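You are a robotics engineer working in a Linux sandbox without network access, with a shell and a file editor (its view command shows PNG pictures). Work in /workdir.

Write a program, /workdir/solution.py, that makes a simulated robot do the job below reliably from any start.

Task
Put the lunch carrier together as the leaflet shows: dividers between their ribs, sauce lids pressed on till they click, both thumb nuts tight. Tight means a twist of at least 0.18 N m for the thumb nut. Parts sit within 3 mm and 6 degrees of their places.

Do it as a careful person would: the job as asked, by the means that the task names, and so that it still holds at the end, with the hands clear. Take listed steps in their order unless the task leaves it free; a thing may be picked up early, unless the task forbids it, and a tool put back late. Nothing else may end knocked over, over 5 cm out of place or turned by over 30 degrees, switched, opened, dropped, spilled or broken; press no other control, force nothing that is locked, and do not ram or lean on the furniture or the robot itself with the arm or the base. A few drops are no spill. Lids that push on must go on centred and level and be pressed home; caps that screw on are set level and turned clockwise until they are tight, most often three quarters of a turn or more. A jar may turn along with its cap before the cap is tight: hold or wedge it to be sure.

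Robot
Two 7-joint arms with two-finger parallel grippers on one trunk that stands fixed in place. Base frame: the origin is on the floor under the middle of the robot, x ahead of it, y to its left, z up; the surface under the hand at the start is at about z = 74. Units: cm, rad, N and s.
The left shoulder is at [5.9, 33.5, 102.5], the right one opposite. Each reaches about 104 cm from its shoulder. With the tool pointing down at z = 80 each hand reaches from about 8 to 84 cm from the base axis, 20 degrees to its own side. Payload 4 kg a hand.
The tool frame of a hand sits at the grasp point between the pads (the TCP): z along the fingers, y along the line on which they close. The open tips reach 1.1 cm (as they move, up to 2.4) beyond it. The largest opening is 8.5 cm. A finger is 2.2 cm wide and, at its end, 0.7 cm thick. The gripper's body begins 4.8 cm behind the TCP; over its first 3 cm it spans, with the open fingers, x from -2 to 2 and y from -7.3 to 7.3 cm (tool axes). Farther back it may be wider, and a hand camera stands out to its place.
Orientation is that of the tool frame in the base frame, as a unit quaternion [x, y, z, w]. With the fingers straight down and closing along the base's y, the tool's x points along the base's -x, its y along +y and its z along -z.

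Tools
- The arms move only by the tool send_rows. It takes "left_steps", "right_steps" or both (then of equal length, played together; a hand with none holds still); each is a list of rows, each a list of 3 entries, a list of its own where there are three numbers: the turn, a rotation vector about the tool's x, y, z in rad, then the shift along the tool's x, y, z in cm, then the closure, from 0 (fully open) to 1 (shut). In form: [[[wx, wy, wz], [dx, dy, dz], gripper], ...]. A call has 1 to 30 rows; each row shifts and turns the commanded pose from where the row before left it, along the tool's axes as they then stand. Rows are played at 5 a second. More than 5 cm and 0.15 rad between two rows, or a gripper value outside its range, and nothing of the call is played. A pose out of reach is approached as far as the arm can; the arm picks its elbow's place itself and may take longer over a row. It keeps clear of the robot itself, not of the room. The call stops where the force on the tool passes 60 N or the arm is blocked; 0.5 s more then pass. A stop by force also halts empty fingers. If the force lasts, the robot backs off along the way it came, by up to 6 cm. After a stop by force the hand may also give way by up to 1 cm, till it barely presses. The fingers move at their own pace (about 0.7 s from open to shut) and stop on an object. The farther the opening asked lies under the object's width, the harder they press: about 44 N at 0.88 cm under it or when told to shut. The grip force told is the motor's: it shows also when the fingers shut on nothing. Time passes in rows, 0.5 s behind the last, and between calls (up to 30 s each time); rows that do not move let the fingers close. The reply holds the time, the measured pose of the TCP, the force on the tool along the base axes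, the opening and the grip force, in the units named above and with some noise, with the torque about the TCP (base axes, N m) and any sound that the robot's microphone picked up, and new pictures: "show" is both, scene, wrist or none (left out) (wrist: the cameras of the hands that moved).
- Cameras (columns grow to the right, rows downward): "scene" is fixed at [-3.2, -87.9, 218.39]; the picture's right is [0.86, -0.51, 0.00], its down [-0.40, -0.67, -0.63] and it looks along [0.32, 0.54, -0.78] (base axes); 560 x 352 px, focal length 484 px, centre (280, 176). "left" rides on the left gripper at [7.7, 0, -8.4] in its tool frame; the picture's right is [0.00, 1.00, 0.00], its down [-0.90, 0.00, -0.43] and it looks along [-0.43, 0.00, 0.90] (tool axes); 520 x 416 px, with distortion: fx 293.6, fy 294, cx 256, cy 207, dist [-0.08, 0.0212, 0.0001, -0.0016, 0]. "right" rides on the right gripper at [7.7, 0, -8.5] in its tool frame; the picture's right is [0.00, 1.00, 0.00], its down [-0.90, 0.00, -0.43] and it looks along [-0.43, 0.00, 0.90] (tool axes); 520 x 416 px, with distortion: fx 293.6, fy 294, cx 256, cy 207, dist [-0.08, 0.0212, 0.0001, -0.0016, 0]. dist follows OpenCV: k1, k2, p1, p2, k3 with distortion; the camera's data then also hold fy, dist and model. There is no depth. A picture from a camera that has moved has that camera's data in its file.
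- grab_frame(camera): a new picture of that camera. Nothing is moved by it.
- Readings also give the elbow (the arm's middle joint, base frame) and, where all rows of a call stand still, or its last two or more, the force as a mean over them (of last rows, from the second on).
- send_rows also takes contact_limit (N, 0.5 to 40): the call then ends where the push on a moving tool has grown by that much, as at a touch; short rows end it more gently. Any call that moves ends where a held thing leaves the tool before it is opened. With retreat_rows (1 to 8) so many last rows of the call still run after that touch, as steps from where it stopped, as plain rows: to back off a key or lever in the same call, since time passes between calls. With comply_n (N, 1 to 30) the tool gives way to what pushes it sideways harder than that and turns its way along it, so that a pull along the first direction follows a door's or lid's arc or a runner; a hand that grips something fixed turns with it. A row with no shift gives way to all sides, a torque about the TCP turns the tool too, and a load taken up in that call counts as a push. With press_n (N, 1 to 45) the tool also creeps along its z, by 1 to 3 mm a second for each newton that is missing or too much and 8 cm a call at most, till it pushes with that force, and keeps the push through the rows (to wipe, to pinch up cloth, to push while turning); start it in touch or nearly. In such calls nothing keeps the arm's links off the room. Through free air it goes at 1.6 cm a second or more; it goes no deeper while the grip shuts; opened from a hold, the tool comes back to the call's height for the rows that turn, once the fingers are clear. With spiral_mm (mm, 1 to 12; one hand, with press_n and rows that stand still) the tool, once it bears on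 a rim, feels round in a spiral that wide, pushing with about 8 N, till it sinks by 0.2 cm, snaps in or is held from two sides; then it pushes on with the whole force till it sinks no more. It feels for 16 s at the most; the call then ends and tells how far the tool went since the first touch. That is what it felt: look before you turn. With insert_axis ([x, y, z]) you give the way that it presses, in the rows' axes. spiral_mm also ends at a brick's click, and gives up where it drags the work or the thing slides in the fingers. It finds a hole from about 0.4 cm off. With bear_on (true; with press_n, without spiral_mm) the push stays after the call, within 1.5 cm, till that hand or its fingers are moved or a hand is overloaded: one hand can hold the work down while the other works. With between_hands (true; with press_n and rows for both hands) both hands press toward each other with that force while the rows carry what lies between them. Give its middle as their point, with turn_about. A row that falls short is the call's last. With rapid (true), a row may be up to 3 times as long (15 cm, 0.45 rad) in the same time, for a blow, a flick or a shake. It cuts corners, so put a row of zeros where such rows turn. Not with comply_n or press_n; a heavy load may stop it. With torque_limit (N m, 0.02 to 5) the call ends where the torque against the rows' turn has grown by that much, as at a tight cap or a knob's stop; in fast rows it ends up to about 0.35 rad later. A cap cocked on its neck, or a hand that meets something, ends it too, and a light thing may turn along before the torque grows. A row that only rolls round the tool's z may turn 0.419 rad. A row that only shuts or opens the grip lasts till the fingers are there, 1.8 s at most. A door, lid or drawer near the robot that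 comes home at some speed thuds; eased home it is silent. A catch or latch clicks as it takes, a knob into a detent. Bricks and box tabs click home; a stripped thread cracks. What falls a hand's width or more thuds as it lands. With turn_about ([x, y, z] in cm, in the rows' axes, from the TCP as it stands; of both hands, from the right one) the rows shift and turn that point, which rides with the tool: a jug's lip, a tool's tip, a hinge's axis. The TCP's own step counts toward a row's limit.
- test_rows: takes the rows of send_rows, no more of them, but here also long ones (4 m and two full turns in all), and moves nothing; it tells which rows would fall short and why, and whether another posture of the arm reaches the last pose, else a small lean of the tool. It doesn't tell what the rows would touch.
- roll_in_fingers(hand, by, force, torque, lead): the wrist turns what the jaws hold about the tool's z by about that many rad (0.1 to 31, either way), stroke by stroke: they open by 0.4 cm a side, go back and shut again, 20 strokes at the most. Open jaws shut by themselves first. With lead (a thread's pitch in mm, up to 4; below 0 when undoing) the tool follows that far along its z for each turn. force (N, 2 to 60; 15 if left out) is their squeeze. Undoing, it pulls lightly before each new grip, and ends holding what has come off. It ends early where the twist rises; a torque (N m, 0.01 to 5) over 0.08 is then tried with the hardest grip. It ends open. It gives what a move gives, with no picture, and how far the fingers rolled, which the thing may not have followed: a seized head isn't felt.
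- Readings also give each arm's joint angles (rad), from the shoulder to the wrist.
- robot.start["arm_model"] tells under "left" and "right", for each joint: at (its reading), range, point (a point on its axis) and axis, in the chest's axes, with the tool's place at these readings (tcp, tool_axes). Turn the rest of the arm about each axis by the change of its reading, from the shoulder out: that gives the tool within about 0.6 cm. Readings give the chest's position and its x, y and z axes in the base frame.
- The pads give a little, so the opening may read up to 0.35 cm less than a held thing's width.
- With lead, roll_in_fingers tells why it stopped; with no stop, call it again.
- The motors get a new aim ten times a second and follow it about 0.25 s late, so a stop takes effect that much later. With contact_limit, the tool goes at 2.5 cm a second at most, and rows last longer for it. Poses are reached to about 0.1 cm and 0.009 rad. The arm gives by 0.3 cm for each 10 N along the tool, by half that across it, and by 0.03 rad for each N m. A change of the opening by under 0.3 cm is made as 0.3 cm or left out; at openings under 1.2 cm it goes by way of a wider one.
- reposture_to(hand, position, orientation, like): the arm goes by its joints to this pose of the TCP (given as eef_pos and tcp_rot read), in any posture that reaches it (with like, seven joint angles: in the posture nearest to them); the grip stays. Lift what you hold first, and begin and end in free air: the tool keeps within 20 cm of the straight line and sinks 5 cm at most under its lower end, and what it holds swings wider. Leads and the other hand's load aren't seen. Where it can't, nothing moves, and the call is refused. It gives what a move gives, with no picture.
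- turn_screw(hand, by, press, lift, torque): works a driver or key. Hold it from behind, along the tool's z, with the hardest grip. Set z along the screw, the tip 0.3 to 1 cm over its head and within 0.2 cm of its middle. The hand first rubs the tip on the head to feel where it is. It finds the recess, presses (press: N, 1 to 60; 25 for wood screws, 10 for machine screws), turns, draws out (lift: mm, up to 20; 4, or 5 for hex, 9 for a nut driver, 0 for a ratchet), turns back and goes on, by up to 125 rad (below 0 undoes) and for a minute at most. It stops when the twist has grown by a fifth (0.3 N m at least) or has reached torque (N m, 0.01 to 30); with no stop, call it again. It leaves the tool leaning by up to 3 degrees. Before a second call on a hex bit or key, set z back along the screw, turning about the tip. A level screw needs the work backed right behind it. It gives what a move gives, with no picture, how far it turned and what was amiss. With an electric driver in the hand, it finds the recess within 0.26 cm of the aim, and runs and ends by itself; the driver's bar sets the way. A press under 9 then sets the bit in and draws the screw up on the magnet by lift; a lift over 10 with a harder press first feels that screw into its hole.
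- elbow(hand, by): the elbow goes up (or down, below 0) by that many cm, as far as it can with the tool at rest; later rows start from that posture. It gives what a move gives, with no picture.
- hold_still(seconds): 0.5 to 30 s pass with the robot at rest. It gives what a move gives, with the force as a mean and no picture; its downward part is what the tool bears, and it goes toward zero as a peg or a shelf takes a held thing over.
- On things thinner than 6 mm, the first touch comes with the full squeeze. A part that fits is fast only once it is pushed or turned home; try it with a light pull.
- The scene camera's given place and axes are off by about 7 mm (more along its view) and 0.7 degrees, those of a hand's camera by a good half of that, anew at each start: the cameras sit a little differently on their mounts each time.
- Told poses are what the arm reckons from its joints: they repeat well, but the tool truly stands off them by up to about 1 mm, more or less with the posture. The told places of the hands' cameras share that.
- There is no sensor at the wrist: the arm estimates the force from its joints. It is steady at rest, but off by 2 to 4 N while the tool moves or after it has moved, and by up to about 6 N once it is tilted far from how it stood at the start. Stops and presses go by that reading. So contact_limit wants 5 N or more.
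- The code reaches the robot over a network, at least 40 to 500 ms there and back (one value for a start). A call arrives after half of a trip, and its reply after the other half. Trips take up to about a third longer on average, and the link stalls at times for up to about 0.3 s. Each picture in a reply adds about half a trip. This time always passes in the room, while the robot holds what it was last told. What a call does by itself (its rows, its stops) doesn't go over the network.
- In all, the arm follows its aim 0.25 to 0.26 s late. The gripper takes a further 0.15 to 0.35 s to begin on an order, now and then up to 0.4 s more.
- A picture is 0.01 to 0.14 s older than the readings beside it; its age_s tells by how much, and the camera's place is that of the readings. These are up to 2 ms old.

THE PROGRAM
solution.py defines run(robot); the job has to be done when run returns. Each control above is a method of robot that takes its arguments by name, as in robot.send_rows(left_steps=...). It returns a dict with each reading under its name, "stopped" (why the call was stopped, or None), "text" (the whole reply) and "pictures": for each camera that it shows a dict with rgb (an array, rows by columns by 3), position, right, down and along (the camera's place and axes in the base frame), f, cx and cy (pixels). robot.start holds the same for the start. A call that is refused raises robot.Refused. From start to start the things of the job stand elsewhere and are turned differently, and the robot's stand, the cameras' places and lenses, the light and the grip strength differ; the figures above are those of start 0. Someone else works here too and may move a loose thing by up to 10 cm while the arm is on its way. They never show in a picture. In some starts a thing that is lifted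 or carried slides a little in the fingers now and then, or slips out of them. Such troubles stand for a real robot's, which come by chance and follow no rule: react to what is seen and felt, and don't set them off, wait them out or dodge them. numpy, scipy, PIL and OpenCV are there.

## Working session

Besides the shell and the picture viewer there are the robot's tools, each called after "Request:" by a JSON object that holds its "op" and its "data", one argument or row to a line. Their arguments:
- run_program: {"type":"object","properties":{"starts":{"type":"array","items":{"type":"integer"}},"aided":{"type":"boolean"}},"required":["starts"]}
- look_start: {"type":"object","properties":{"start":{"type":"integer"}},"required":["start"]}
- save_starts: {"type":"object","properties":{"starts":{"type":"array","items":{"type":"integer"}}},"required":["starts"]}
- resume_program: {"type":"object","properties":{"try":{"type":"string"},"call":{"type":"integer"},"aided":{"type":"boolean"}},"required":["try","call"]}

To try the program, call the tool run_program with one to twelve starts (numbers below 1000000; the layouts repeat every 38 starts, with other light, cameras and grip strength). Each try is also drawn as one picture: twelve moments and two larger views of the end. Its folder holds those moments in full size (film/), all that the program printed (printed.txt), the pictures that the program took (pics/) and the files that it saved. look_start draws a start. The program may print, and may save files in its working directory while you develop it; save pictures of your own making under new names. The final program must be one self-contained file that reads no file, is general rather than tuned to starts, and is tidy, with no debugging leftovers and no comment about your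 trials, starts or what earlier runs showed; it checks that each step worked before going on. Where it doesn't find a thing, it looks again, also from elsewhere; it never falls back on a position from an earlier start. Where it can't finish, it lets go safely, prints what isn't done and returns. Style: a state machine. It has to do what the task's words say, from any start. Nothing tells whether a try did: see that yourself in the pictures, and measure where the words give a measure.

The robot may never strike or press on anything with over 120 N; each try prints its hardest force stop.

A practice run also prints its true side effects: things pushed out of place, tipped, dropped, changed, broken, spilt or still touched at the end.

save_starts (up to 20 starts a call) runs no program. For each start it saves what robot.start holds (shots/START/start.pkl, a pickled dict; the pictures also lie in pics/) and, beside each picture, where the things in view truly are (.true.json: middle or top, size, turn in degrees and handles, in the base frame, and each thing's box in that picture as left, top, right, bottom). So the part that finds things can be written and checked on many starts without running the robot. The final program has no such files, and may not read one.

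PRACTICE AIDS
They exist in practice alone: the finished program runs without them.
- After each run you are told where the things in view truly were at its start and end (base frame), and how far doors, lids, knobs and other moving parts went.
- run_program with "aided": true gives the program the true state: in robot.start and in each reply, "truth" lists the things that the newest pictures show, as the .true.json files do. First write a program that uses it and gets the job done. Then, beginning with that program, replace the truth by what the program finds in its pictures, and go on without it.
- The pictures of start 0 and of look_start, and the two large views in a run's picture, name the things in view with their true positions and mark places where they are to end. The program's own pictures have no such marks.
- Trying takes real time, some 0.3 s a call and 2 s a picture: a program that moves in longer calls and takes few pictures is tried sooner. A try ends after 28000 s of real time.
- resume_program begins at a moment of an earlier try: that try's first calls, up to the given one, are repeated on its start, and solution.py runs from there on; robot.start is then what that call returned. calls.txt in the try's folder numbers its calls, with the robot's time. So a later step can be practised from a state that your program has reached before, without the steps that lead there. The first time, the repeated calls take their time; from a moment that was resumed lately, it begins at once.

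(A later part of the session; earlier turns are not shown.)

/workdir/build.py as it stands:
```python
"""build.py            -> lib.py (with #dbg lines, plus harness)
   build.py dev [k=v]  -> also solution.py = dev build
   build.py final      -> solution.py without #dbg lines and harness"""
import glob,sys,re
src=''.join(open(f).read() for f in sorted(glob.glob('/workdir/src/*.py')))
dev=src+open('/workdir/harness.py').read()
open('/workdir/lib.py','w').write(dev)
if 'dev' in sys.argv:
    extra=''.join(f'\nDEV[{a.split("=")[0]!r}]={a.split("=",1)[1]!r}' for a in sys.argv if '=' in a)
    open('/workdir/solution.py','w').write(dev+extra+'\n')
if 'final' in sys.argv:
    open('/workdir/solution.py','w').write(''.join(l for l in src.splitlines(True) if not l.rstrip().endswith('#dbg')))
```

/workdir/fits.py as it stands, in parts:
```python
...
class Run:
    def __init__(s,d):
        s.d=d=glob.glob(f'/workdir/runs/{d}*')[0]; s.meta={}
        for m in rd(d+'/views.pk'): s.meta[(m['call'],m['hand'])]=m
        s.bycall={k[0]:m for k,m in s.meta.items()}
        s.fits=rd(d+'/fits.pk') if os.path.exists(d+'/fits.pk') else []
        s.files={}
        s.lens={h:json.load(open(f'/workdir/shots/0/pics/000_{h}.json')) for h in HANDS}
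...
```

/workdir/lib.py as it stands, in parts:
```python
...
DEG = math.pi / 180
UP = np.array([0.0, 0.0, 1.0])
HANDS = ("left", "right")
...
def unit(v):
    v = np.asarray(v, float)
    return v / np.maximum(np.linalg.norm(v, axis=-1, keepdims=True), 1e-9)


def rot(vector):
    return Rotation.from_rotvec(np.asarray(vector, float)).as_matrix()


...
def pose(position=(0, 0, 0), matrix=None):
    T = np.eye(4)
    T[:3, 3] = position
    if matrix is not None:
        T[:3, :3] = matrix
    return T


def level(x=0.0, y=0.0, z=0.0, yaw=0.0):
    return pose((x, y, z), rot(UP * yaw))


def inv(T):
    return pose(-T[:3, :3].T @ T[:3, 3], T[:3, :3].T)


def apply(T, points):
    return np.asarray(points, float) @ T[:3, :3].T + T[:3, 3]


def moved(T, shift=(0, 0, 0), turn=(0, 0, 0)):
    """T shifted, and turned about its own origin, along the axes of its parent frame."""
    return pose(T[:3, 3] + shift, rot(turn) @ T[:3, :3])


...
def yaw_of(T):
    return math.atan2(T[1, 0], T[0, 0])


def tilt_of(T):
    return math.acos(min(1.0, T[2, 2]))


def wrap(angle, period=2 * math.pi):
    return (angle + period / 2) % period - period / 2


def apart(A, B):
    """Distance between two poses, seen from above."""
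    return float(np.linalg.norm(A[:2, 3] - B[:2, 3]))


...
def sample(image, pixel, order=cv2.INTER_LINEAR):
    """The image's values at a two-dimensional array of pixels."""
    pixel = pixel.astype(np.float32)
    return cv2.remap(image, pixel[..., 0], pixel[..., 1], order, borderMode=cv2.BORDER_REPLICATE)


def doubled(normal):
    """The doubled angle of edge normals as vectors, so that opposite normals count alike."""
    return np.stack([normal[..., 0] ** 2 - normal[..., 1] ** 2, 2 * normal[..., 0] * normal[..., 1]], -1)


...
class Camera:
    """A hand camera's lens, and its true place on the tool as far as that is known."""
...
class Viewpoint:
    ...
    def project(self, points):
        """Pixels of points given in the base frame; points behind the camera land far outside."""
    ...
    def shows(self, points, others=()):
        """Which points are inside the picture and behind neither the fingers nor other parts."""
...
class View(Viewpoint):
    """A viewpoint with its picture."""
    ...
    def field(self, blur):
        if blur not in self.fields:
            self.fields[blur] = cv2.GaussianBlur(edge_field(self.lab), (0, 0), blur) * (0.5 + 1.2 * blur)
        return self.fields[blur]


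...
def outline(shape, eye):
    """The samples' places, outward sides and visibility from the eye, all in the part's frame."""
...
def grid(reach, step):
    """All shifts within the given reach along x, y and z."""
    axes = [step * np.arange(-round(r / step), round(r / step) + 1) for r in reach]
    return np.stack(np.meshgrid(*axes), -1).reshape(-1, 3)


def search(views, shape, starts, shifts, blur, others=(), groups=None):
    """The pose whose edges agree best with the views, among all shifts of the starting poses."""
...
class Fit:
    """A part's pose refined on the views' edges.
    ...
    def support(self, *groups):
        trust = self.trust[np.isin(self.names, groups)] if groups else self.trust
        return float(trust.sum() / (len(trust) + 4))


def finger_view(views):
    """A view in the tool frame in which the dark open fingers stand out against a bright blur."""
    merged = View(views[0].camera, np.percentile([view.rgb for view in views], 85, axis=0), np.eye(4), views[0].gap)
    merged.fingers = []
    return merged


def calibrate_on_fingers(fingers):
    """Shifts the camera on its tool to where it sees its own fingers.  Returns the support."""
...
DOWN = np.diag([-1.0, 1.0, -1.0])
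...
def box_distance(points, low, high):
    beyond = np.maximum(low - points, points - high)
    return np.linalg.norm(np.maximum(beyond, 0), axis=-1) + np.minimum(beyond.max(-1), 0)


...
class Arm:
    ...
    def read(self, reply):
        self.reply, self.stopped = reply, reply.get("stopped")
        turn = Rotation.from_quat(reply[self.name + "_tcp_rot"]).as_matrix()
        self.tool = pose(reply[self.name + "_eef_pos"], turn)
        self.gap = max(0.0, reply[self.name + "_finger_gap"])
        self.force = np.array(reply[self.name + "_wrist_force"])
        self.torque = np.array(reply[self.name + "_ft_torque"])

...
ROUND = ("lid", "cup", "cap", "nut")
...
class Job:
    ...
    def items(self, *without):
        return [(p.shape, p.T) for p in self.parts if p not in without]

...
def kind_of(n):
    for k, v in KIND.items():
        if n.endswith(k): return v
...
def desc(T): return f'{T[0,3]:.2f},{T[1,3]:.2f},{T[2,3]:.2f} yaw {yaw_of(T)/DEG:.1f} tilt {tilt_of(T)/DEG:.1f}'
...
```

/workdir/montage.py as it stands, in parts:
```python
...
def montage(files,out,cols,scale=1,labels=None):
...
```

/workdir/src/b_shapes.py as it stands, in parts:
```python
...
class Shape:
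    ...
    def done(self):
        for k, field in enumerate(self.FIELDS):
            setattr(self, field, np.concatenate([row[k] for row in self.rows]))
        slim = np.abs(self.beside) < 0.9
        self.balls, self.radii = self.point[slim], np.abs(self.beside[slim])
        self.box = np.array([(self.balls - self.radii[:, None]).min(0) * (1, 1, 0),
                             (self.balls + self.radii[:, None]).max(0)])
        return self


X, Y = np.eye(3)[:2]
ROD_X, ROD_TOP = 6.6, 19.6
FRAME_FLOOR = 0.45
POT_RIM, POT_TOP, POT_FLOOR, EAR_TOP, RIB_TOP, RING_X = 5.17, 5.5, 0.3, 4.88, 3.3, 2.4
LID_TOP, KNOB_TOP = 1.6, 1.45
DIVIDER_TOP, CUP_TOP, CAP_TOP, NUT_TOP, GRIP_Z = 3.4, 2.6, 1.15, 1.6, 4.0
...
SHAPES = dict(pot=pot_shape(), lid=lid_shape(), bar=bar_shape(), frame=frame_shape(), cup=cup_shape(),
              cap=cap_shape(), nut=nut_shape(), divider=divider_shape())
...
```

```bash
cd /workdir && cat > src/e_find.py <<'E'


# ---------------------------------------------------------------- finding parts

class Stack:
    """The edges of several views, carried onto level planes in a box of space and averaged there.

    An edge that truly lies in one of the planes lands on the same spot from all views.
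    """
    CELL, LAYER = 0.25, 0.4

    def __init__(self, views, low, high):
        self.low = np.array(low, float)
        size = np.ceil(np.subtract(high, low)[:2]).astype(int)
        heights = np.arange(low[2], high[2] + self.LAYER, self.LAYER)
        x, y = np.meshgrid(*(start + 0.375 + np.arange(count) for start, count in zip(low, size)), indexing="ij")
        self.field = np.zeros((len(heights), *(4 * size), 2), np.float32)
        for layer, z in zip(self.field, heights):
            points, count = np.stack([x, y, 0 * x + z], -1), 0.5
            for view in views:
                seen = view.shows(points.reshape(-1, 3)).reshape(x.shape)
                if seen.any():
                    pixel = view.project(points)
                    flow = [unit(view.project(points + 0.01 * axis) - pixel) for axis in (X, Y)]
                    seen, pixel, along_x, along_y = (cv2.resize(a.astype(np.float32), None, fx=4, fy=4)
                                                     for a in (seen, pixel, *flow))
                    layer += self.carried(sample(view.field(1.5), pixel), along_x, along_y) * seen[..., None]
                    count = count + seen[..., None]
            layer /= count

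    @staticmethod
    def carried(field, along_x, along_y):
        """Doubled edge normals of the picture as doubled normals in the plane."""
        power, angle = cv2.cartToPolar(field[..., 0], field[..., 1])
        cos, sin = np.cos(angle / 2), np.sin(angle / 2)
        x, y = (along[..., 0] * cos + along[..., 1] * sin for along in (along_x, along_y))
        return np.stack([x * x - y * y, 2 * x * y], -1) * (np.minimum(power, 1) / (x * x + y * y + 1e-6))[..., None]

    def peaks(self, shape, turns, floors, count):
        """The likeliest poses of a shape that has one of the turns and rests on one of the floors."""
        margin, (layers, rows, columns, _) = 40, self.field.shape
        padded = np.pad(np.moveaxis(self.field, 3, 0), ((0, 0), (0, 0), (margin, margin), (margin, margin)))
        best, choice, poses = np.full((rows, columns), -1, np.float32), np.zeros((rows, columns), int), []
        for turn in turns:
            point, _, visible = outline(shape, turn.T @ UP * 200)
            point, tangent = point @ turn.T, shape.tangent @ turn.T
            usable = np.flatnonzero(visible & (np.abs(tangent[:, 2]) < 0.75) & (np.linalg.norm(point, axis=1) < 9.5))
            usable = usable[::len(usable) // 70 + 1]
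            normals = -doubled(unit(tangent[usable, :2])).astype(np.float32)
            for floor in floors:
                T = pose(UP * (floor - shape.lowest(turn)), turn)
                cells = np.rint((point[usable] + UP * (T[2, 3] - self.low[2])) / (self.CELL, self.CELL, self.LAYER))
                score = np.zeros((rows, columns), np.float32)
                for (i, j, k), (a, b) in zip(cells.astype(int) + (margin, margin, 0), normals):
                    window = padded[:, min(max(k, 0), layers - 1), i:i + rows, j:j + columns]
                    score += a * window[0] + b * window[1]
                score /= len(usable) + 4
                choice[score > best] = len(poses)
                best = np.maximum(best, score)
                poses.append(T)
        tops = np.argwhere(best == cv2.dilate(best, np.ones((11, 11), np.uint8)))
        tops = sorted(tops, key=lambda cell: -best[tuple(cell)])[:count]
        self.scores = [best[tuple(cell)] for cell in tops]  #dbg
        return [moved(poses[choice[i, j]], (self.low[0] + i * self.CELL, self.low[1] + j * self.CELL, 0)) for i, j in tops]
E
python - <<'E'
s=open('/workdir/src/b_shapes.py').read()
s=s.replace('''        return self


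X, Y''','''        return self

    def lowest(self, turn):
        """How far the shape reaches down from its origin when it has this turn."""
        return float(min((self.balls @ turn[2] - self.radii).min(), 0.0))


X, Y''')
open('/workdir/src/b_shapes.py','w').write(s)
E
cat > surv.py <<'E'
from fits import *
import time
def load(d):
    r=Run(d); info=pickle.load(open(r.d+'/lens.pk','rb')); r.lens={h:info[h] for h in HANDS}
    views=[];fing={}
    for h in HANDS:
        cam=None;vs=[]
        for (c,hh),m in sorted(r.meta.items()):
            if hh!=h: continue
            if not vs:
                rgb=cv2.imread(f'{r.d}/pics/000_{h}.png')[:,:,::-1].copy(); cam=Camera(dict(info[h],rgb=rgb))
                v=View(cam,rgb,m['tool'],m['gap']); v.call=c; v.hand=h
            else: v=r.view(c,h,cam)
            vs.append(v)
        fing[h]=finger_view(vs); s=calibrate_on_fingers(fing[h]); fing[h].sup=s; views+=vs
    truth=[(kind_of(t['name']),level(t['centre'][0],t['centre'][1],t['foot_top_z'][0],t['yaw']*DEG),t['name'],t['tilt']) for t in info['truth'] if kind_of(t['name'])]
    return views,fing,truth
ALL=[f'013_start{k}' for k in (2,4,6,8,11,15,18,20,22,26,34,35)]
E
cat > t1.py <<'E'
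from surv import *
COUNT=dict(frame=1,pot=3,lid=3,bar=1,divider=2,cup=2,cap=2,nut=2)
for d in sys.argv[1:]:
    t=time.time(); views,fing,truth=load('013_start'+d); t1=time.time()
    st=Stack(views,(38,-48,74),(90,74,81)); t2=time.time()
    print(d,[round(f.sup,2) for f in fing.values()])
    for kind,n in COUNT.items():
        turns=[np.eye(3)] if kind in ROUND else [rot(UP*a*DEG) for a in range(0,180,4)]
        P=st.peaks(SHAPES[kind],turns,(74,74.8),n+3)
        print('  ',kind,' '.join(f"{s:.2f}{'*' if any(k==kind and apart(T,Q)<1 and (kind in ROUND or abs(wrap(yaw_of(T)-yaw_of(Q),math.pi))<.12) for k,Q,_,_ in truth) else '('+next((k for k,Q,_,_ in truth if apart(T,Q)<2),'')+')'}" for T,s in zip(P,st.scores)))
    print(t1-t,t2-t1,time.time()-t2)
E
export OMP_NUM_THREADS=1; python build.py; python t1.py 2 8 > v/a.txt & python t1.py 11 26 > v/b.txt; wait; cat v/a.txt v/b.txt
```

```text
2 [0.65, 0.75]
   frame 0.51* 0.36(lid) 0.32(pot) 0.32(lid)
   pot 0.46* 0.45* 0.36* 0.20() 0.18() 0.17()
   lid 0.50* 0.47* 0.46* 0.28(pot) 0.28(pot) 0.24(pot)
   bar 0.40* 0.23() 0.23() 0.23()
   divider 0.62* 0.59* 0.39() 0.38() 0.37()
   cup 0.60* 0.57* 0.36(cap) 0.34(cap) 0.29(pot)
   cap 0.60* 0.59* 0.55(cup) 0.53(cup) 0.35()
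   nut 0.39* 0.39* 0.31(lid) 0.30(lid) 0.30(lid)
0.4916539192199707 1.5929021835327148 1.131028652191162
8 [0.77, 0.73]
   frame 0.41* 0.40(pot) 0.33(lid) 0.33(pot)
   pot 0.46* 0.44* 0.35* 0.17() 0.15() 0.14(lid)
   lid 0.42* 0.41* 0.40* 0.37(pot) 0.30() 0.26(pot)
   bar 0.33* 0.25(divider) 0.22() 0.20()
   divider 0.53* 0.52* 0.37() 0.35() 0.35()
   cup 0.55* 0.38* 0.33(cap) 0.32(cap) 0.29()
   cap 0.53* 0.53* 0.51(cup) 0.39(cup) 0.35()
   nut 0.30* 0.28(lid) 0.28(lid) 0.27* 0.26(lid)
0.39208459854125977 1.5499043464660645 1.1392359733581543
11 [0.72, 0.73]
   frame 0.44* 0.41(pot) 0.30(lid) 0.30(lid)
   pot 0.51* 0.47* 0.45* 0.22() 0.15() 0.15(lid)
   lid 0.44* 0.44* 0.44* 0.38(pot) 0.29() 0.25(pot)
   bar 0.36* 0.22(divider) 0.20(divider) 0.19()
   divider 0.57* 0.56* 0.38() 0.37() 0.36()
   cup 0.63* 0.56* 0.39(cap) 0.33(cap) 0.30(nut)
   cap 0.61(cup) 0.58* 0.55* 0.53(cup) 0.31()
   nut 0.31* 0.31* 0.30(lid) 0.29(lid) 0.27(cup)
0.49172544479370117 1.5903441905975342 1.1529004573822021
26 [0.65, 0.75]
   frame 0.51* 0.36(lid) 0.32(pot) 0.32(lid)
   pot 0.46* 0.45* 0.36* 0.20() 0.18() 0.17()
   lid 0.50* 0.47* 0.46* 0.28(pot) 0.28(pot) 0.24(pot)
   bar 0.40* 0.23() 0.23() 0.23()
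   divider 0.62* 0.59* 0.39() 0.38() 0.37()
   cup 0.60* 0.57* 0.36(cap) 0.34(cap) 0.29(pot)
   cap 0.60* 0.59* 0.55(cup) 0.53(cup) 0.35()
   nut 0.39* 0.39* 0.31(lid) 0.30(lid) 0.30(lid)
0.3654303550720215 1.543919324874878 1.119887113571167
```

```bash
cd /workdir && sed -i "s|s.d=d=glob.glob(f'/workdir/runs/{d}\*')\[0\]|s.d=d=sorted(glob.glob(f'/workdir/runs/{d}*'),key=len)[0]|" fits.py && cat > t2.py <<'E'
from surv import *
ims=[]
for d in sys.argv[1:]:
    views,fing,truth=load('013_start'+d)
    st=Stack(views,(36,-48,74),(90,74,75))
    p=np.maximum(np.linalg.norm(st.field[0],axis=2),np.linalg.norm(st.field[2],axis=2))
    im=cv2.applyColorMap(np.clip(p*400,0,255).astype(np.uint8)[::-1,::-1],cv2.COLORMAP_INFERNO)
    ims.append(cv2.resize(im,None,fx=1.5,fy=1.5))
montage(ims,'/workdir/v/m.png',2,1,sys.argv[1:])
E
export OMP_NUM_THREADS=1; python t2.py 2 6 8 18 22 35
```

```text
(no output)
```

View /workdir/v/m.png

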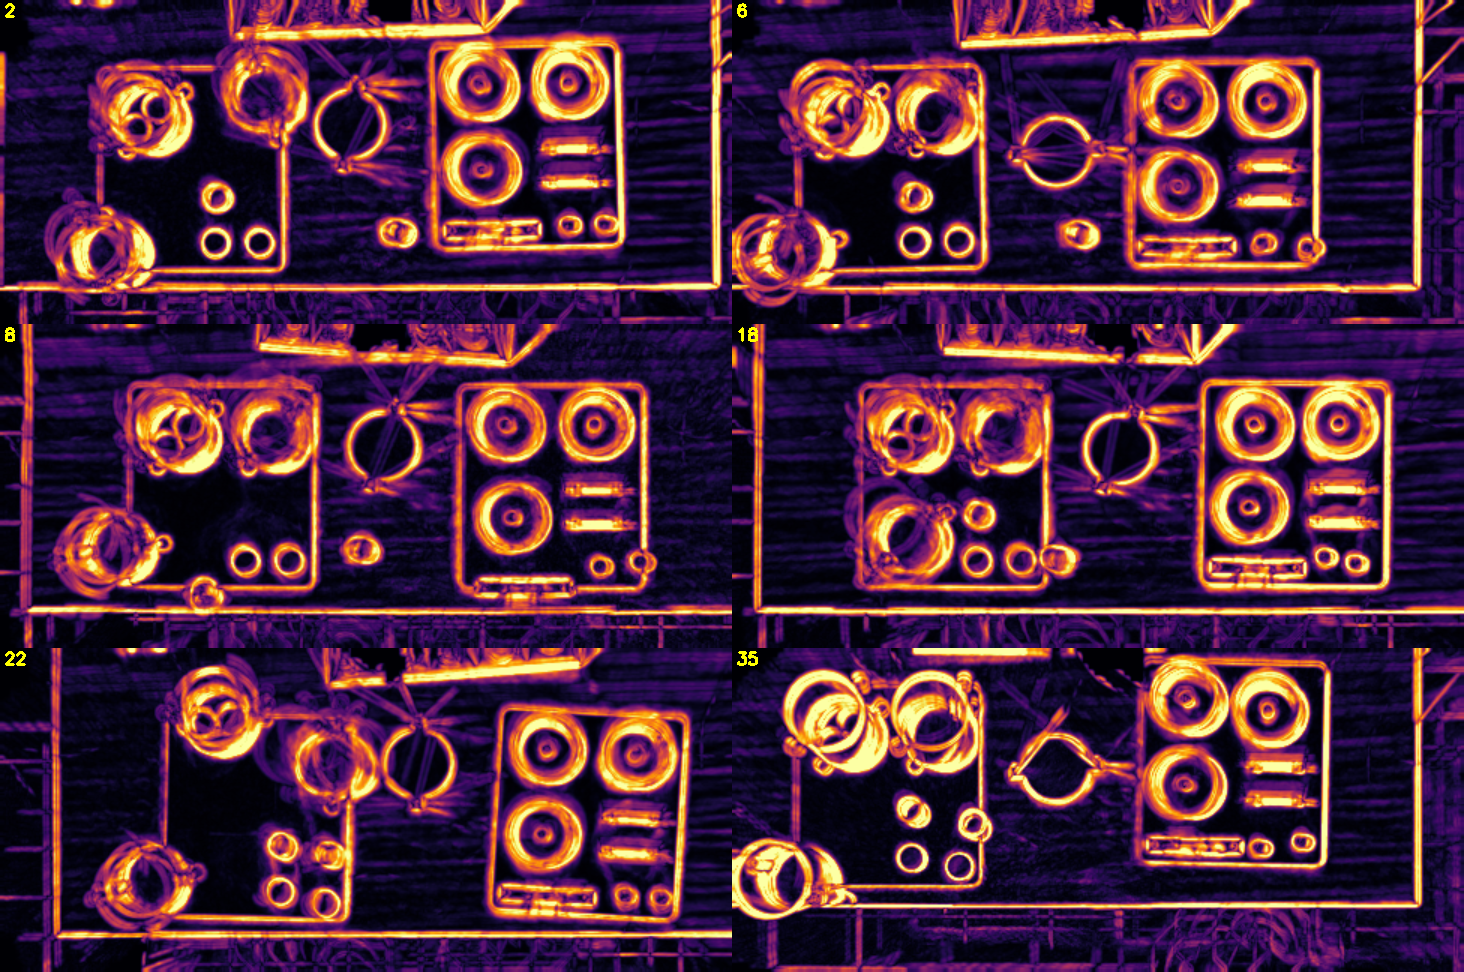

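```bash
cd /workdir && python - <<'E'
from surv import *
r=Run('013_start35')
for k,m in sorted(r.meta.items()): print(k,desc(m['tool']@pose(matrix=DOWN)))
s=pickle.load(open('shots/35/start.pkl','rb'))
print(s['left_eef_pos'],s['left_joint angles'])
import glob
for i in range(38):
    s=pickle.load(open(f'shots/{i}/start.pkl','rb')); print(i,np.round(s['left_eef_pos']),np.round(s['right_eef_pos']),np.round(s['left_joint angles'],1), end=' | ' if i%2==0 else '\n')
E
head -13 runs/013_start35/calls.txt | tr '\n' ';'
```

```text
(0, 'left') 54.55,32.68,100.15 yaw -0.0 tilt 0.0
(2, 'left') 59.93,44.98,101.02 yaw 34.8 tilt 3.3
(4, 'left') 60.40,43.70,101.00 yaw 50.5 tilt 2.1
(6, 'left') 60.18,43.77,100.93 yaw 51.1 tilt 2.8
(9, 'left') 59.88,43.84,100.78 yaw 51.9 tilt 2.9
(12, 'left') 59.60,43.83,100.67 yaw 53.3 tilt 3.5
(13, 'right') 51.51,-17.32,99.98 yaw -0.0 tilt 0.1
(15, 'right') 60.00,-25.02,100.94 yaw -35.0 tilt 3.0
(17, 'right') 62.00,-18.98,101.07 yaw -104.9 tilt 3.2
(19, 'right') 61.05,-21.02,100.99 yaw 160.0 tilt 12.0
(21, 'right') 64.00,-14.00,101.02 yaw 80.1 tilt 3.0
(23, 'right') 59.97,1.07,100.89 yaw 59.7 tilt 0.1
[54.55, 32.68, 100.15] [0.559, 0.564, 0.934, 1.436, -0.454, 1.367, -2.751]
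0 [ 52.  17. 103.] [ 48. -25. 108.] [-0.1  0.6 -0.8  1.3  0.4  1.4  2.5] | 1 [ 40.  23. 110.] [ 42. -18. 106.] [-0.1  0.1 -0.4  1.6  0.   1.4  2.8]
2 [ 47.  28. 106.] [ 44. -14. 107.] [-0.6  0.5 -1.1  1.5  0.4  1.4  2.6] | 3 [ 49.  24. 102.] [ 43. -16. 109.] [-0.5  0.7 -1.3  1.5  0.6  1.4  2.4]
4 [ 52.  16. 102.] [ 48. -26. 106.] [-0.   0.5 -0.6  1.3  0.3  1.4  2.6] | 5 [ 51.  18. 103.] [ 42. -19. 110.] [-0.1  0.5 -0.7  1.4  0.3  1.4  2.6]
6 [ 41.  21. 110.] [ 44. -12. 109.] [ 0.   0.1 -0.3  1.5  0.   1.5  2.8] | 7 [ 50.  21. 103.] [ 50. -21. 106.] [-0.4  0.6 -1.2  1.4  0.6  1.5  2.4]
8 [ 50.  21. 103.] [ 49. -24. 103.] [-0.1  0.4 -0.6  1.4  0.2  1.3  2.7] | 9 [ 44.  15. 106.] [ 46. -28. 110.] [-0.1  0.3 -0.8  1.5  0.2  1.4  2.5]
10 [ 52.  17. 101.] [ 41. -20. 110.] [-0.1  0.5 -0.7  1.4  0.4  1.3  2.5] | 11 [ 50.  21. 102.] [ 43. -16. 110.] [-0.4  0.7 -1.2  1.4  0.6  1.5  2.3]
12 [ 50.  22. 104.] [ 49. -24. 107.] [-0.1  0.4 -0.5  1.4  0.2  1.4  2.7] | 13 [ 53.  12. 102.] [ 41. -22. 109.] [ 0.1  0.6 -0.5  1.2  0.3  1.4  2.5]
14 [ 44.  13. 105.] [ 40. -23. 110.] [-0.   0.4 -0.8  1.5  0.3  1.4  2.4] | 15 [ 49.  24. 101.] [ 43. -17. 106.] [-0.5  0.7 -1.3  1.5  0.6  1.4  2.3]
16 [ 49.  23. 103.] [ 48. -26. 105.] [-0.2  0.4 -0.6  1.5  0.2  1.3  2.7] | 17 [ 48.  25. 102.] [ 43. -16. 107.] [-0.2  0.4 -0.5  1.6  0.2  1.3  2.8]
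18 [ 43.  17. 109.] [ 49. -24. 102.] [-0.1  0.3 -0.6  1.5  0.2  1.4  2.6] | 19 [ 51.  18. 100.] [ 50. -21. 100.] [-0.1  0.5 -0.7  1.4  0.4  1.3  2.5]
20 [ 43.  16. 110.] [ 48. -25. 103.] [ 0.1  0.3 -0.4  1.4  0.1  1.5  2.6] | 21 [ 43.  15. 105.] [ 40. -22. 109.] [-0.1  0.3 -0.7  1.5  0.2  1.4  2.5]
22 [ 45.  11. 105.] [ 47. -27. 104.] [ 0.1  0.4 -0.6  1.4  0.2  1.4  2.4] | 23 [ 50.  21. 102.] [ 49. -24. 101.] [-0.3  0.5 -0.9  1.5  0.4  1.4  2.5]
24 [ 50.  21. 101.] [ 48. -26. 102.] [-0.2  0.5 -0.7  1.5  0.3  1.3  2.6] | 25 [ 45.  10. 107.] [ 53. -34. 100.] [ 0.3  0.4 -0.4  1.3  0.2  1.5  2.5]
26 [ 42.  19. 110.] [ 48. -25. 107.] [-0.5  0.5 -1.4  1.5  0.5  1.6  2.3] | 27 [ 45.   8. 110.] [ 43. -33. 109.] [ 0.3  0.4 -0.3  1.2  0.1  1.5  2.5]
28 [ 43.  17. 109.] [ 49. -24. 105.] [-0.   0.2 -0.5  1.5  0.1  1.5  2.6] | 29 [ 43.  17. 109.] [ 44. -14. 107.] [ 0.1  0.2 -0.4  1.5  0.1  1.4  2.6]
30 [ 43.  17. 106.] [ 48. -25. 104.] [-0.   0.3 -0.6  1.5  0.2  1.4  2.6] | 31 [ 44.  11. 105.] [ 47. -28. 109.] [ 0.1  0.4 -0.5  1.4  0.2  1.4  2.5]
32 [ 51.  18. 104.] [ 43. -16. 108.] [-0.1  0.5 -0.8  1.3  0.4  1.4  2.5] | 33 [ 54.   8. 101.] [ 48. -26. 101.] [ 0.3  0.6 -0.4  1.2  0.2  1.4  2.5]
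34 [ 44.  14. 104.] [ 49. -23. 107.] [-0.1  0.4 -0.8  1.5  0.3  1.4  2.4] | 35 [ 55.  33. 100.] [ 52. -17. 100.] [ 0.6  0.6  0.9  1.4 -0.5  1.4 -2.8]
36 [ 44.  12. 110.] [ 46. -29. 108.] [ 0.1  0.3 -0.5  1.3  0.2  1.5  2.5] | 37 [ 49.  23. 104.] [ 52. -16. 103.] [-0.5  0.6 -1.2  1.4  0.6  1.5  2.4]
1 2.2 s send_rows;2 3.0 s send_rows;3 4.8 s send_rows;4 5.5 s send_rows;5 6.5 s send_rows;6 7.2 s send_rows;7 8.2 s send_rows;8 9.0 s send_rows;9 9.7 s send_rows;10 10.7 s send_rows;11 11.4 s send_rows;12 12.2 s send_rows;13 14.4 s send_rows;
```

```bash
cd /workdir
cat > t3.py <<'E'
from surv import *
COUNT=dict(frame=1,pot=3,lid=3,bar=1,divider=2,cup=2,cap=2,nut=2)
def polish(views,shape,T,others):
    near=[v for v in views if v.shows(T[None,:3,3]).any()]
    starts=[moved(T,turn=UP*a*DEG) for a in (-3,0,3)]
    T=search(near,shape,starts,grid((0.4,0.4,0.6),0.2),1.5,others)
    return Fit(near,shape,T,(1,1,0.15,0.1),others,widths=(4,3,2,1.5,1.2))
for d in sys.argv[1:]:
    views,fing,truth=load('013_start'+d); t=time.time()
    st=Stack(views,(38,-48,74),(90,74,81)); found=[]; out=[]
    for kind,n in COUNT.items():
        sh=SHAPES[kind]
        turns=[np.eye(3)] if kind in ROUND else [rot(UP*a*DEG) for a in range(0,180,4)]
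        P=st.peaks(sh,turns,(74,74.8),40)
        P=[T for T in P if all(box_distance(apply(inv(Q),T[:3,3]),*s.box)>.5 if s is not SHAPES['pot'] and s is not SHAPES['frame'] else apart(T,Q)>5.5 for s,Q in found)][:n+2]
        fits=sorted((polish(views,sh,T,[o for o in found if apart(o[1],T)<18]) for T in P),key=lambda f:-f.support())
        s=''
        for f in fits:
            m=[(apart(f.T,Q),f.T[2,3]+sh.lowest(f.T[:3,:3])-Q[2,3],ti) for k,Q,_,ti in truth if k==kind and apart(f.T,Q)<1.5]
            s+=f' {f.support():.2f}'+(f'*[{m[0][0]:.1f},{m[0][1]:.1f},t{tilt_of(f.T)/DEG:.0f}/{m[0][2]:.0f}]' if m else '')
        found+=[(sh,f.T) for f in fits[:n]]
        out.append(kind+s)
    print(d,round(time.time()-t),' | '.join(out))
E
export OMP_NUM_THREADS=1; python t3.py 2 4 6 8 11 15 > v/a.txt & python t3.py 18 20 22 26 34 35 > v/b.txt; wait; cat v/a.txt v/b.txt
```

```text
2 5 frame 0.49*[0.2,-0.1,t1/0] 0.20 0.17 | pot 0.52*[0.3,-0.7,t0/0] 0.51*[0.3,-0.5,t2/0] 0.39*[0.2,-0.6,t2/0] 0.15 0.14 | lid 0.51*[0.2,0.1,t0/0] 0.43*[0.1,-0.0,t1/0] 0.42*[0.1,-0.2,t1/0] 0.18 0.11 | bar 0.43*[0.1,0.1,t1/0] 0.19 0.13 | divider 0.51*[0.1,-0.1,t1/0] 0.48*[0.1,0.1,t1/0] 0.41 0.38 | cup 0.48*[0.2,-0.3,t0/0] 0.47*[0.0,-1.0,t3/0] 0.29 0.23 | cap 0.53*[0.2,-0.5,t1/0] 0.53*[0.2,-0.7,t7/0] 0.27 0.20 | nut 0.47*[0.1,0.1,t1/0] 0.46*[0.1,0.1,t1/0] 0.23 0.22
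4 5 frame 0.56*[0.2,-0.1,t0/0] 0.15 0.14 | pot 0.63*[0.3,0.5,t6/7] 0.55*[0.1,-0.0,t0/0] 0.48*[0.1,-0.0,t0/0] 0.14 0.13 | lid 0.44*[0.2,-0.9,t2/0] 0.33*[0.2,-0.4,t2/0] 0.31*[0.5,-0.2,t1/0] 0.12 0.09 | bar 0.39*[0.1,-0.7,t1/0] 0.17 0.16 | divider 0.54*[0.3,-0.6,t1/0] 0.54*[0.4,-1.5,t1/0] 0.31 0.31 | cup 0.49*[0.1,-0.4,t2/0] 0.43*[0.1,-0.3,t2/0] 0.29 0.27 | cap 0.60*[0.1,-0.0,t1/0] 0.58*[0.1,0.0,t2/0] 0.19 0.18 | nut 0.43*[0.3,-0.9,t1/0] 0.37*[0.4,-0.9,t1/0] 0.22 0.16
6 5 frame 0.52*[0.1,-0.1,t0/0] 0.19 0.17 | pot 0.59*[0.1,-0.4,t1/0] 0.58*[0.2,0.3,t7/8] 0.57*[0.2,-0.5,t1/0] 0.17 0.13 | lid 0.53*[0.1,-0.1,t1/0] 0.45*[0.1,-0.2,t0/0] 0.43*[0.1,-0.3,t2/0] 0.15 0.10 | bar 0.37*[0.2,-0.1,t1/0] 0.18 0.15 | divider 0.46*[0.2,-0.5,t1/0] 0.46*[0.1,-0.6,t0/0] 0.46 0.14 | cup 0.52*[0.1,-0.6,t2/0] 0.45*[0.2,-0.3,t2/0] 0.31 0.29 | cap 0.63*[0.2,-0.5,t4/0] 0.61*[0.3,-0.5,t4/0] 0.22 0.20 | nut 0.42*[0.2,-0.0,t10/0] 0.42*[0.2,-0.2,t5/0] 0.26 0.26
8 5 frame 0.55*[0.2,-0.1,t0/0] 0.21 0.17 | pot 0.51*[0.3,0.3,t6/7] 0.50*[0.1,-0.4,t1/0] 0.49*[0.3,-0.7,t3/0] 0.15 0.12 | lid 0.56*[0.2,-0.5,t2/0] 0.41*[0.1,-0.4,t1/0] 0.34*[0.7,-0.5,t1/0] 0.19 0.12 | bar 0.50*[0.1,-0.4,t0/0] 0.26 0.23 | divider 0.58*[0.1,-0.7,t0/0] 0.54*[0.1,-0.7,t0/0] 0.37 0.29 | cup 0.64*[0.1,-0.2,t1/0] 0.48*[0.6,-0.4,t24/22] 0.28 0.26 | cap 0.50*[0.1,-0.4,t2/0] 0.49*[0.1,-0.4,t3/0] 0.42 0.22 | nut 0.55*[0.2,-0.5,t1/0] 0.49*[0.2,-0.6,t3/0] 0.23 0.13
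11 5 frame 0.41*[0.2,0.2,t0/0] 0.15 0.15 | pot 0.40*[0.1,-0.3,t1/0] 0.40*[0.1,-0.2,t1/0] 0.39*[0.2,-0.6,t4/0] 0.16 0.13 | lid 0.34*[0.1,0.2,t2/0] 0.34*[0.1,0.0,t2/0] 0.30*[0.1,0.1,t1/0] 0.13 0.12 | bar 0.41*[0.2,0.2,t5/0] 0.18 0.13 | divider 0.55*[0.3,0.4,t1/0] 0.48 0.47 0.45*[0.1,0.2,t2/0] | cup 0.44*[0.3,-0.3,t3/0] 0.40*[0.1,-0.3,t2/0] 0.27 0.21 | cap 0.42*[0.1,-0.2,t2/0] 0.42*[0.1,-0.3,t4/0] 0.25 0.17 | nut 0.38*[0.1,0.2,t1/0] 0.33*[0.1,0.2,t7/0] 0.24 0.20
15 5 frame 0.50*[0.2,-0.2,t1/0] 0.16 0.15 | pot 0.52*[0.1,-0.3,t0/0] 0.50*[0.1,-0.2,t0/0] 0.42*[0.2,-0.3,t2/0] 0.15 0.13 | lid 0.58*[0.1,0.0,t1/0] 0.55*[0.2,-0.0,t1/0] 0.54*[0.1,-0.1,t1/0] 0.13 0.12 | bar 0.52*[0.1,0.0,t1/0] 0.19 0.19 | divider 0.59*[0.1,-0.0,t0/0] 0.55*[0.0,0.0,t1/0] 0.19 0.17 | cup 0.50*[0.1,-0.5,t1/0] 0.47*[0.1,-0.4,t1/0] 0.29 0.28 | cap 0.52*[0.0,-0.3,t1/0] 0.52*[0.1,-0.4,t5/0] 0.37 0.26 | nut 0.49*[0.1,-0.1,t5/0] 0.48*[0.1,-0.0,t5/0] 0.23 0.22
18 5 frame 0.62*[0.1,-0.2,t0/0] 0.23 0.16 | pot 0.67*[0.1,0.1,t0/0] 0.66*[0.0,0.0,t0/0] 0.60*[0.0,-0.0,t0/0] 0.13 0.12 | lid 0.68*[0.1,-0.2,t1/0] 0.60*[0.0,-0.1,t1/0] 0.58*[0.0,-0.2,t1/0] 0.13 0.09 | bar 0.55*[0.1,-0.2,t0/0] 0.24 0.11 | divider 0.61*[0.1,-0.3,t1/0] 0.56*[0.1,-0.2,t0/0] 0.39 0.23 | cup 0.60*[0.0,-0.1,t1/0] 0.48*[0.4,-0.2,t17/15] 0.31 0.29 | cap 0.65*[0.1,0.0,t2/0] 0.61*[0.1,0.1,t1/0] 0.24 0.23 | nut 0.60*[0.3,-0.2,t6/0] 0.56*[0.3,-0.2,t5/0] 0.28 0.21
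20 5 frame 0.41*[0.3,0.3,t1/0] 0.19 0.15 | pot 0.58*[0.2,-0.0,t0/0] 0.50*[0.3,-0.1,t0/0] 0.50*[0.2,0.1,t0/0] 0.14 0.13 | lid 0.61*[0.1,-0.0,t1/0] 0.58*[0.1,0.0,t1/0] 0.52*[0.0,-0.0,t1/0] 0.19 0.12 | bar 0.63*[0.1,-0.0,t1/0] 0.18 0.15 | divider 0.57*[0.1,-0.2,t1/0] 0.54*[0.1,-0.5,t2/0] 0.51 0.39 | cup 0.46*[0.3,-0.0,t2/0] 0.45*[0.0,-0.1,t1/0] 0.27 0.24 | cap 0.50*[0.2,0.2,t8/0] 0.41*[0.3,0.3,t2/0] 0.28 0.23 | nut 0.73*[0.1,-0.0,t2/0] 0.67*[0.1,-0.1,t3/0] 0.24 0.20
22 5 frame 0.64*[0.1,0.0,t0/0] 0.14 0.13 | pot 0.67*[0.3,0.4,t6/7] 0.67*[0.1,-0.1,t0/0] 0.51*[0.1,0.0,t0/0] 0.13 0.13 | lid 0.63*[0.1,0.2,t1/0] 0.60*[0.1,0.2,t0/0] 0.58*[0.2,0.1,t1/0] 0.10 0.10 | bar 0.55*[0.1,0.1,t1/0] 0.16 0.15 | divider 0.66*[0.0,0.1,t0/0] 0.60*[0.1,0.1,t1/0] 0.35 0.28 | cup 0.56*[0.1,-0.2,t1/0] 0.50*[0.1,0.0,t1/0] 0.30 0.27 | cap 0.60*[0.1,-0.2,t2/0] 0.59*[0.1,0.0,t2/0] 0.44 0.23 | nut 0.66*[0.2,0.1,t3/0] 0.64*[0.1,0.1,t2/0] 0.25 0.24
26 5 frame 0.56*[0.2,-0.0,t0/0] 0.23 0.15 | pot 0.63*[0.2,0.3,t7/7] 0.58*[0.1,-0.2,t1/0] 0.54*[0.1,-0.1,t1/0] 0.15 0.10 | lid 0.54*[0.1,-0.4,t1/0] 0.50*[0.1,-0.1,t2/0] 0.48*[0.1,-0.1,t1/0] 0.16 0.12 | bar 0.47*[0.2,-0.3,t1/0] 0.22 0.19 | divider 0.58*[0.1,-0.3,t1/0] 0.55*[0.0,-0.3,t1/0] 0.44 0.34 | cup 0.59*[0.2,-0.3,t2/0] 0.50*[0.1,-0.2,t2/0] 0.32 0.26 | cap 0.65*[0.1,-0.2,t1/0] 0.57*[0.2,-0.1,t1/0] 0.28 0.22 | nut 0.59*[0.2,-0.3,t6/0] 0.53*[0.2,-0.3,t8/0] 0.25 0.19
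34 5 frame 0.45*[0.2,-0.1,t0/0] 0.19 0.19 | pot 0.50*[0.3,0.4,t6/8] 0.45*[0.1,-0.4,t1/0] 0.39*[0.1,-0.4,t0/0] 0.17 0.16 | lid 0.36*[0.1,0.1,t1/0] 0.34*[0.1,0.4,t2/0] 0.32*[0.1,0.4,t3/0] 0.12 0.09 | bar 0.43*[0.1,0.2,t2/0] 0.22 0.18 | divider 0.51*[0.3,-0.0,t3/0] 0.45*[0.2,-0.0,t4/0] 0.27 0.19 | cup 0.44*[0.3,-0.3,t1/0] 0.42*[0.2,-0.1,t1/0] 0.25 0.23 | cap 0.46*[0.2,-0.4,t6/0] 0.42 0.39*[0.1,-0.4,t5/0] 0.24 | nut 0.46*[0.1,0.3,t3/0] 0.39*[0.1,0.2,t3/0] 0.21 0.17
35 5 frame 0.57*[0.2,-0.1,t1/0] 0.30 0.22 | pot 0.70*[0.1,-0.2,t0/0] 0.69*[0.1,-0.3,t1/0] 0.63*[0.2,-0.1,t1/0] 0.21 0.20 | lid 0.52*[0.1,0.0,t1/0] 0.51*[0.1,-0.1,t2/0] 0.49*[0.1,-0.1,t2/0] 0.13 0.10 | bar 0.54*[0.1,-0.1,t0/0] 0.25 0.11 | divider 0.51 0.48 0.48*[0.0,-0.3,t1/0] 0.47*[0.2,-0.3,t2/0] | cup 0.71*[0.1,0.1,t2/0] 0.56*[0.1,-0.2,t1/0] 0.41 0.39 | cap 0.73*[0.2,-0.2,t1/0] 0.62*[0.3,-0.1,t3/0] 0.53 0.28 | nut 0.56*[0.1,-0.2,t7/0] 0.47*[0.1,-0.3,t8/0] 0.28 0.20
```

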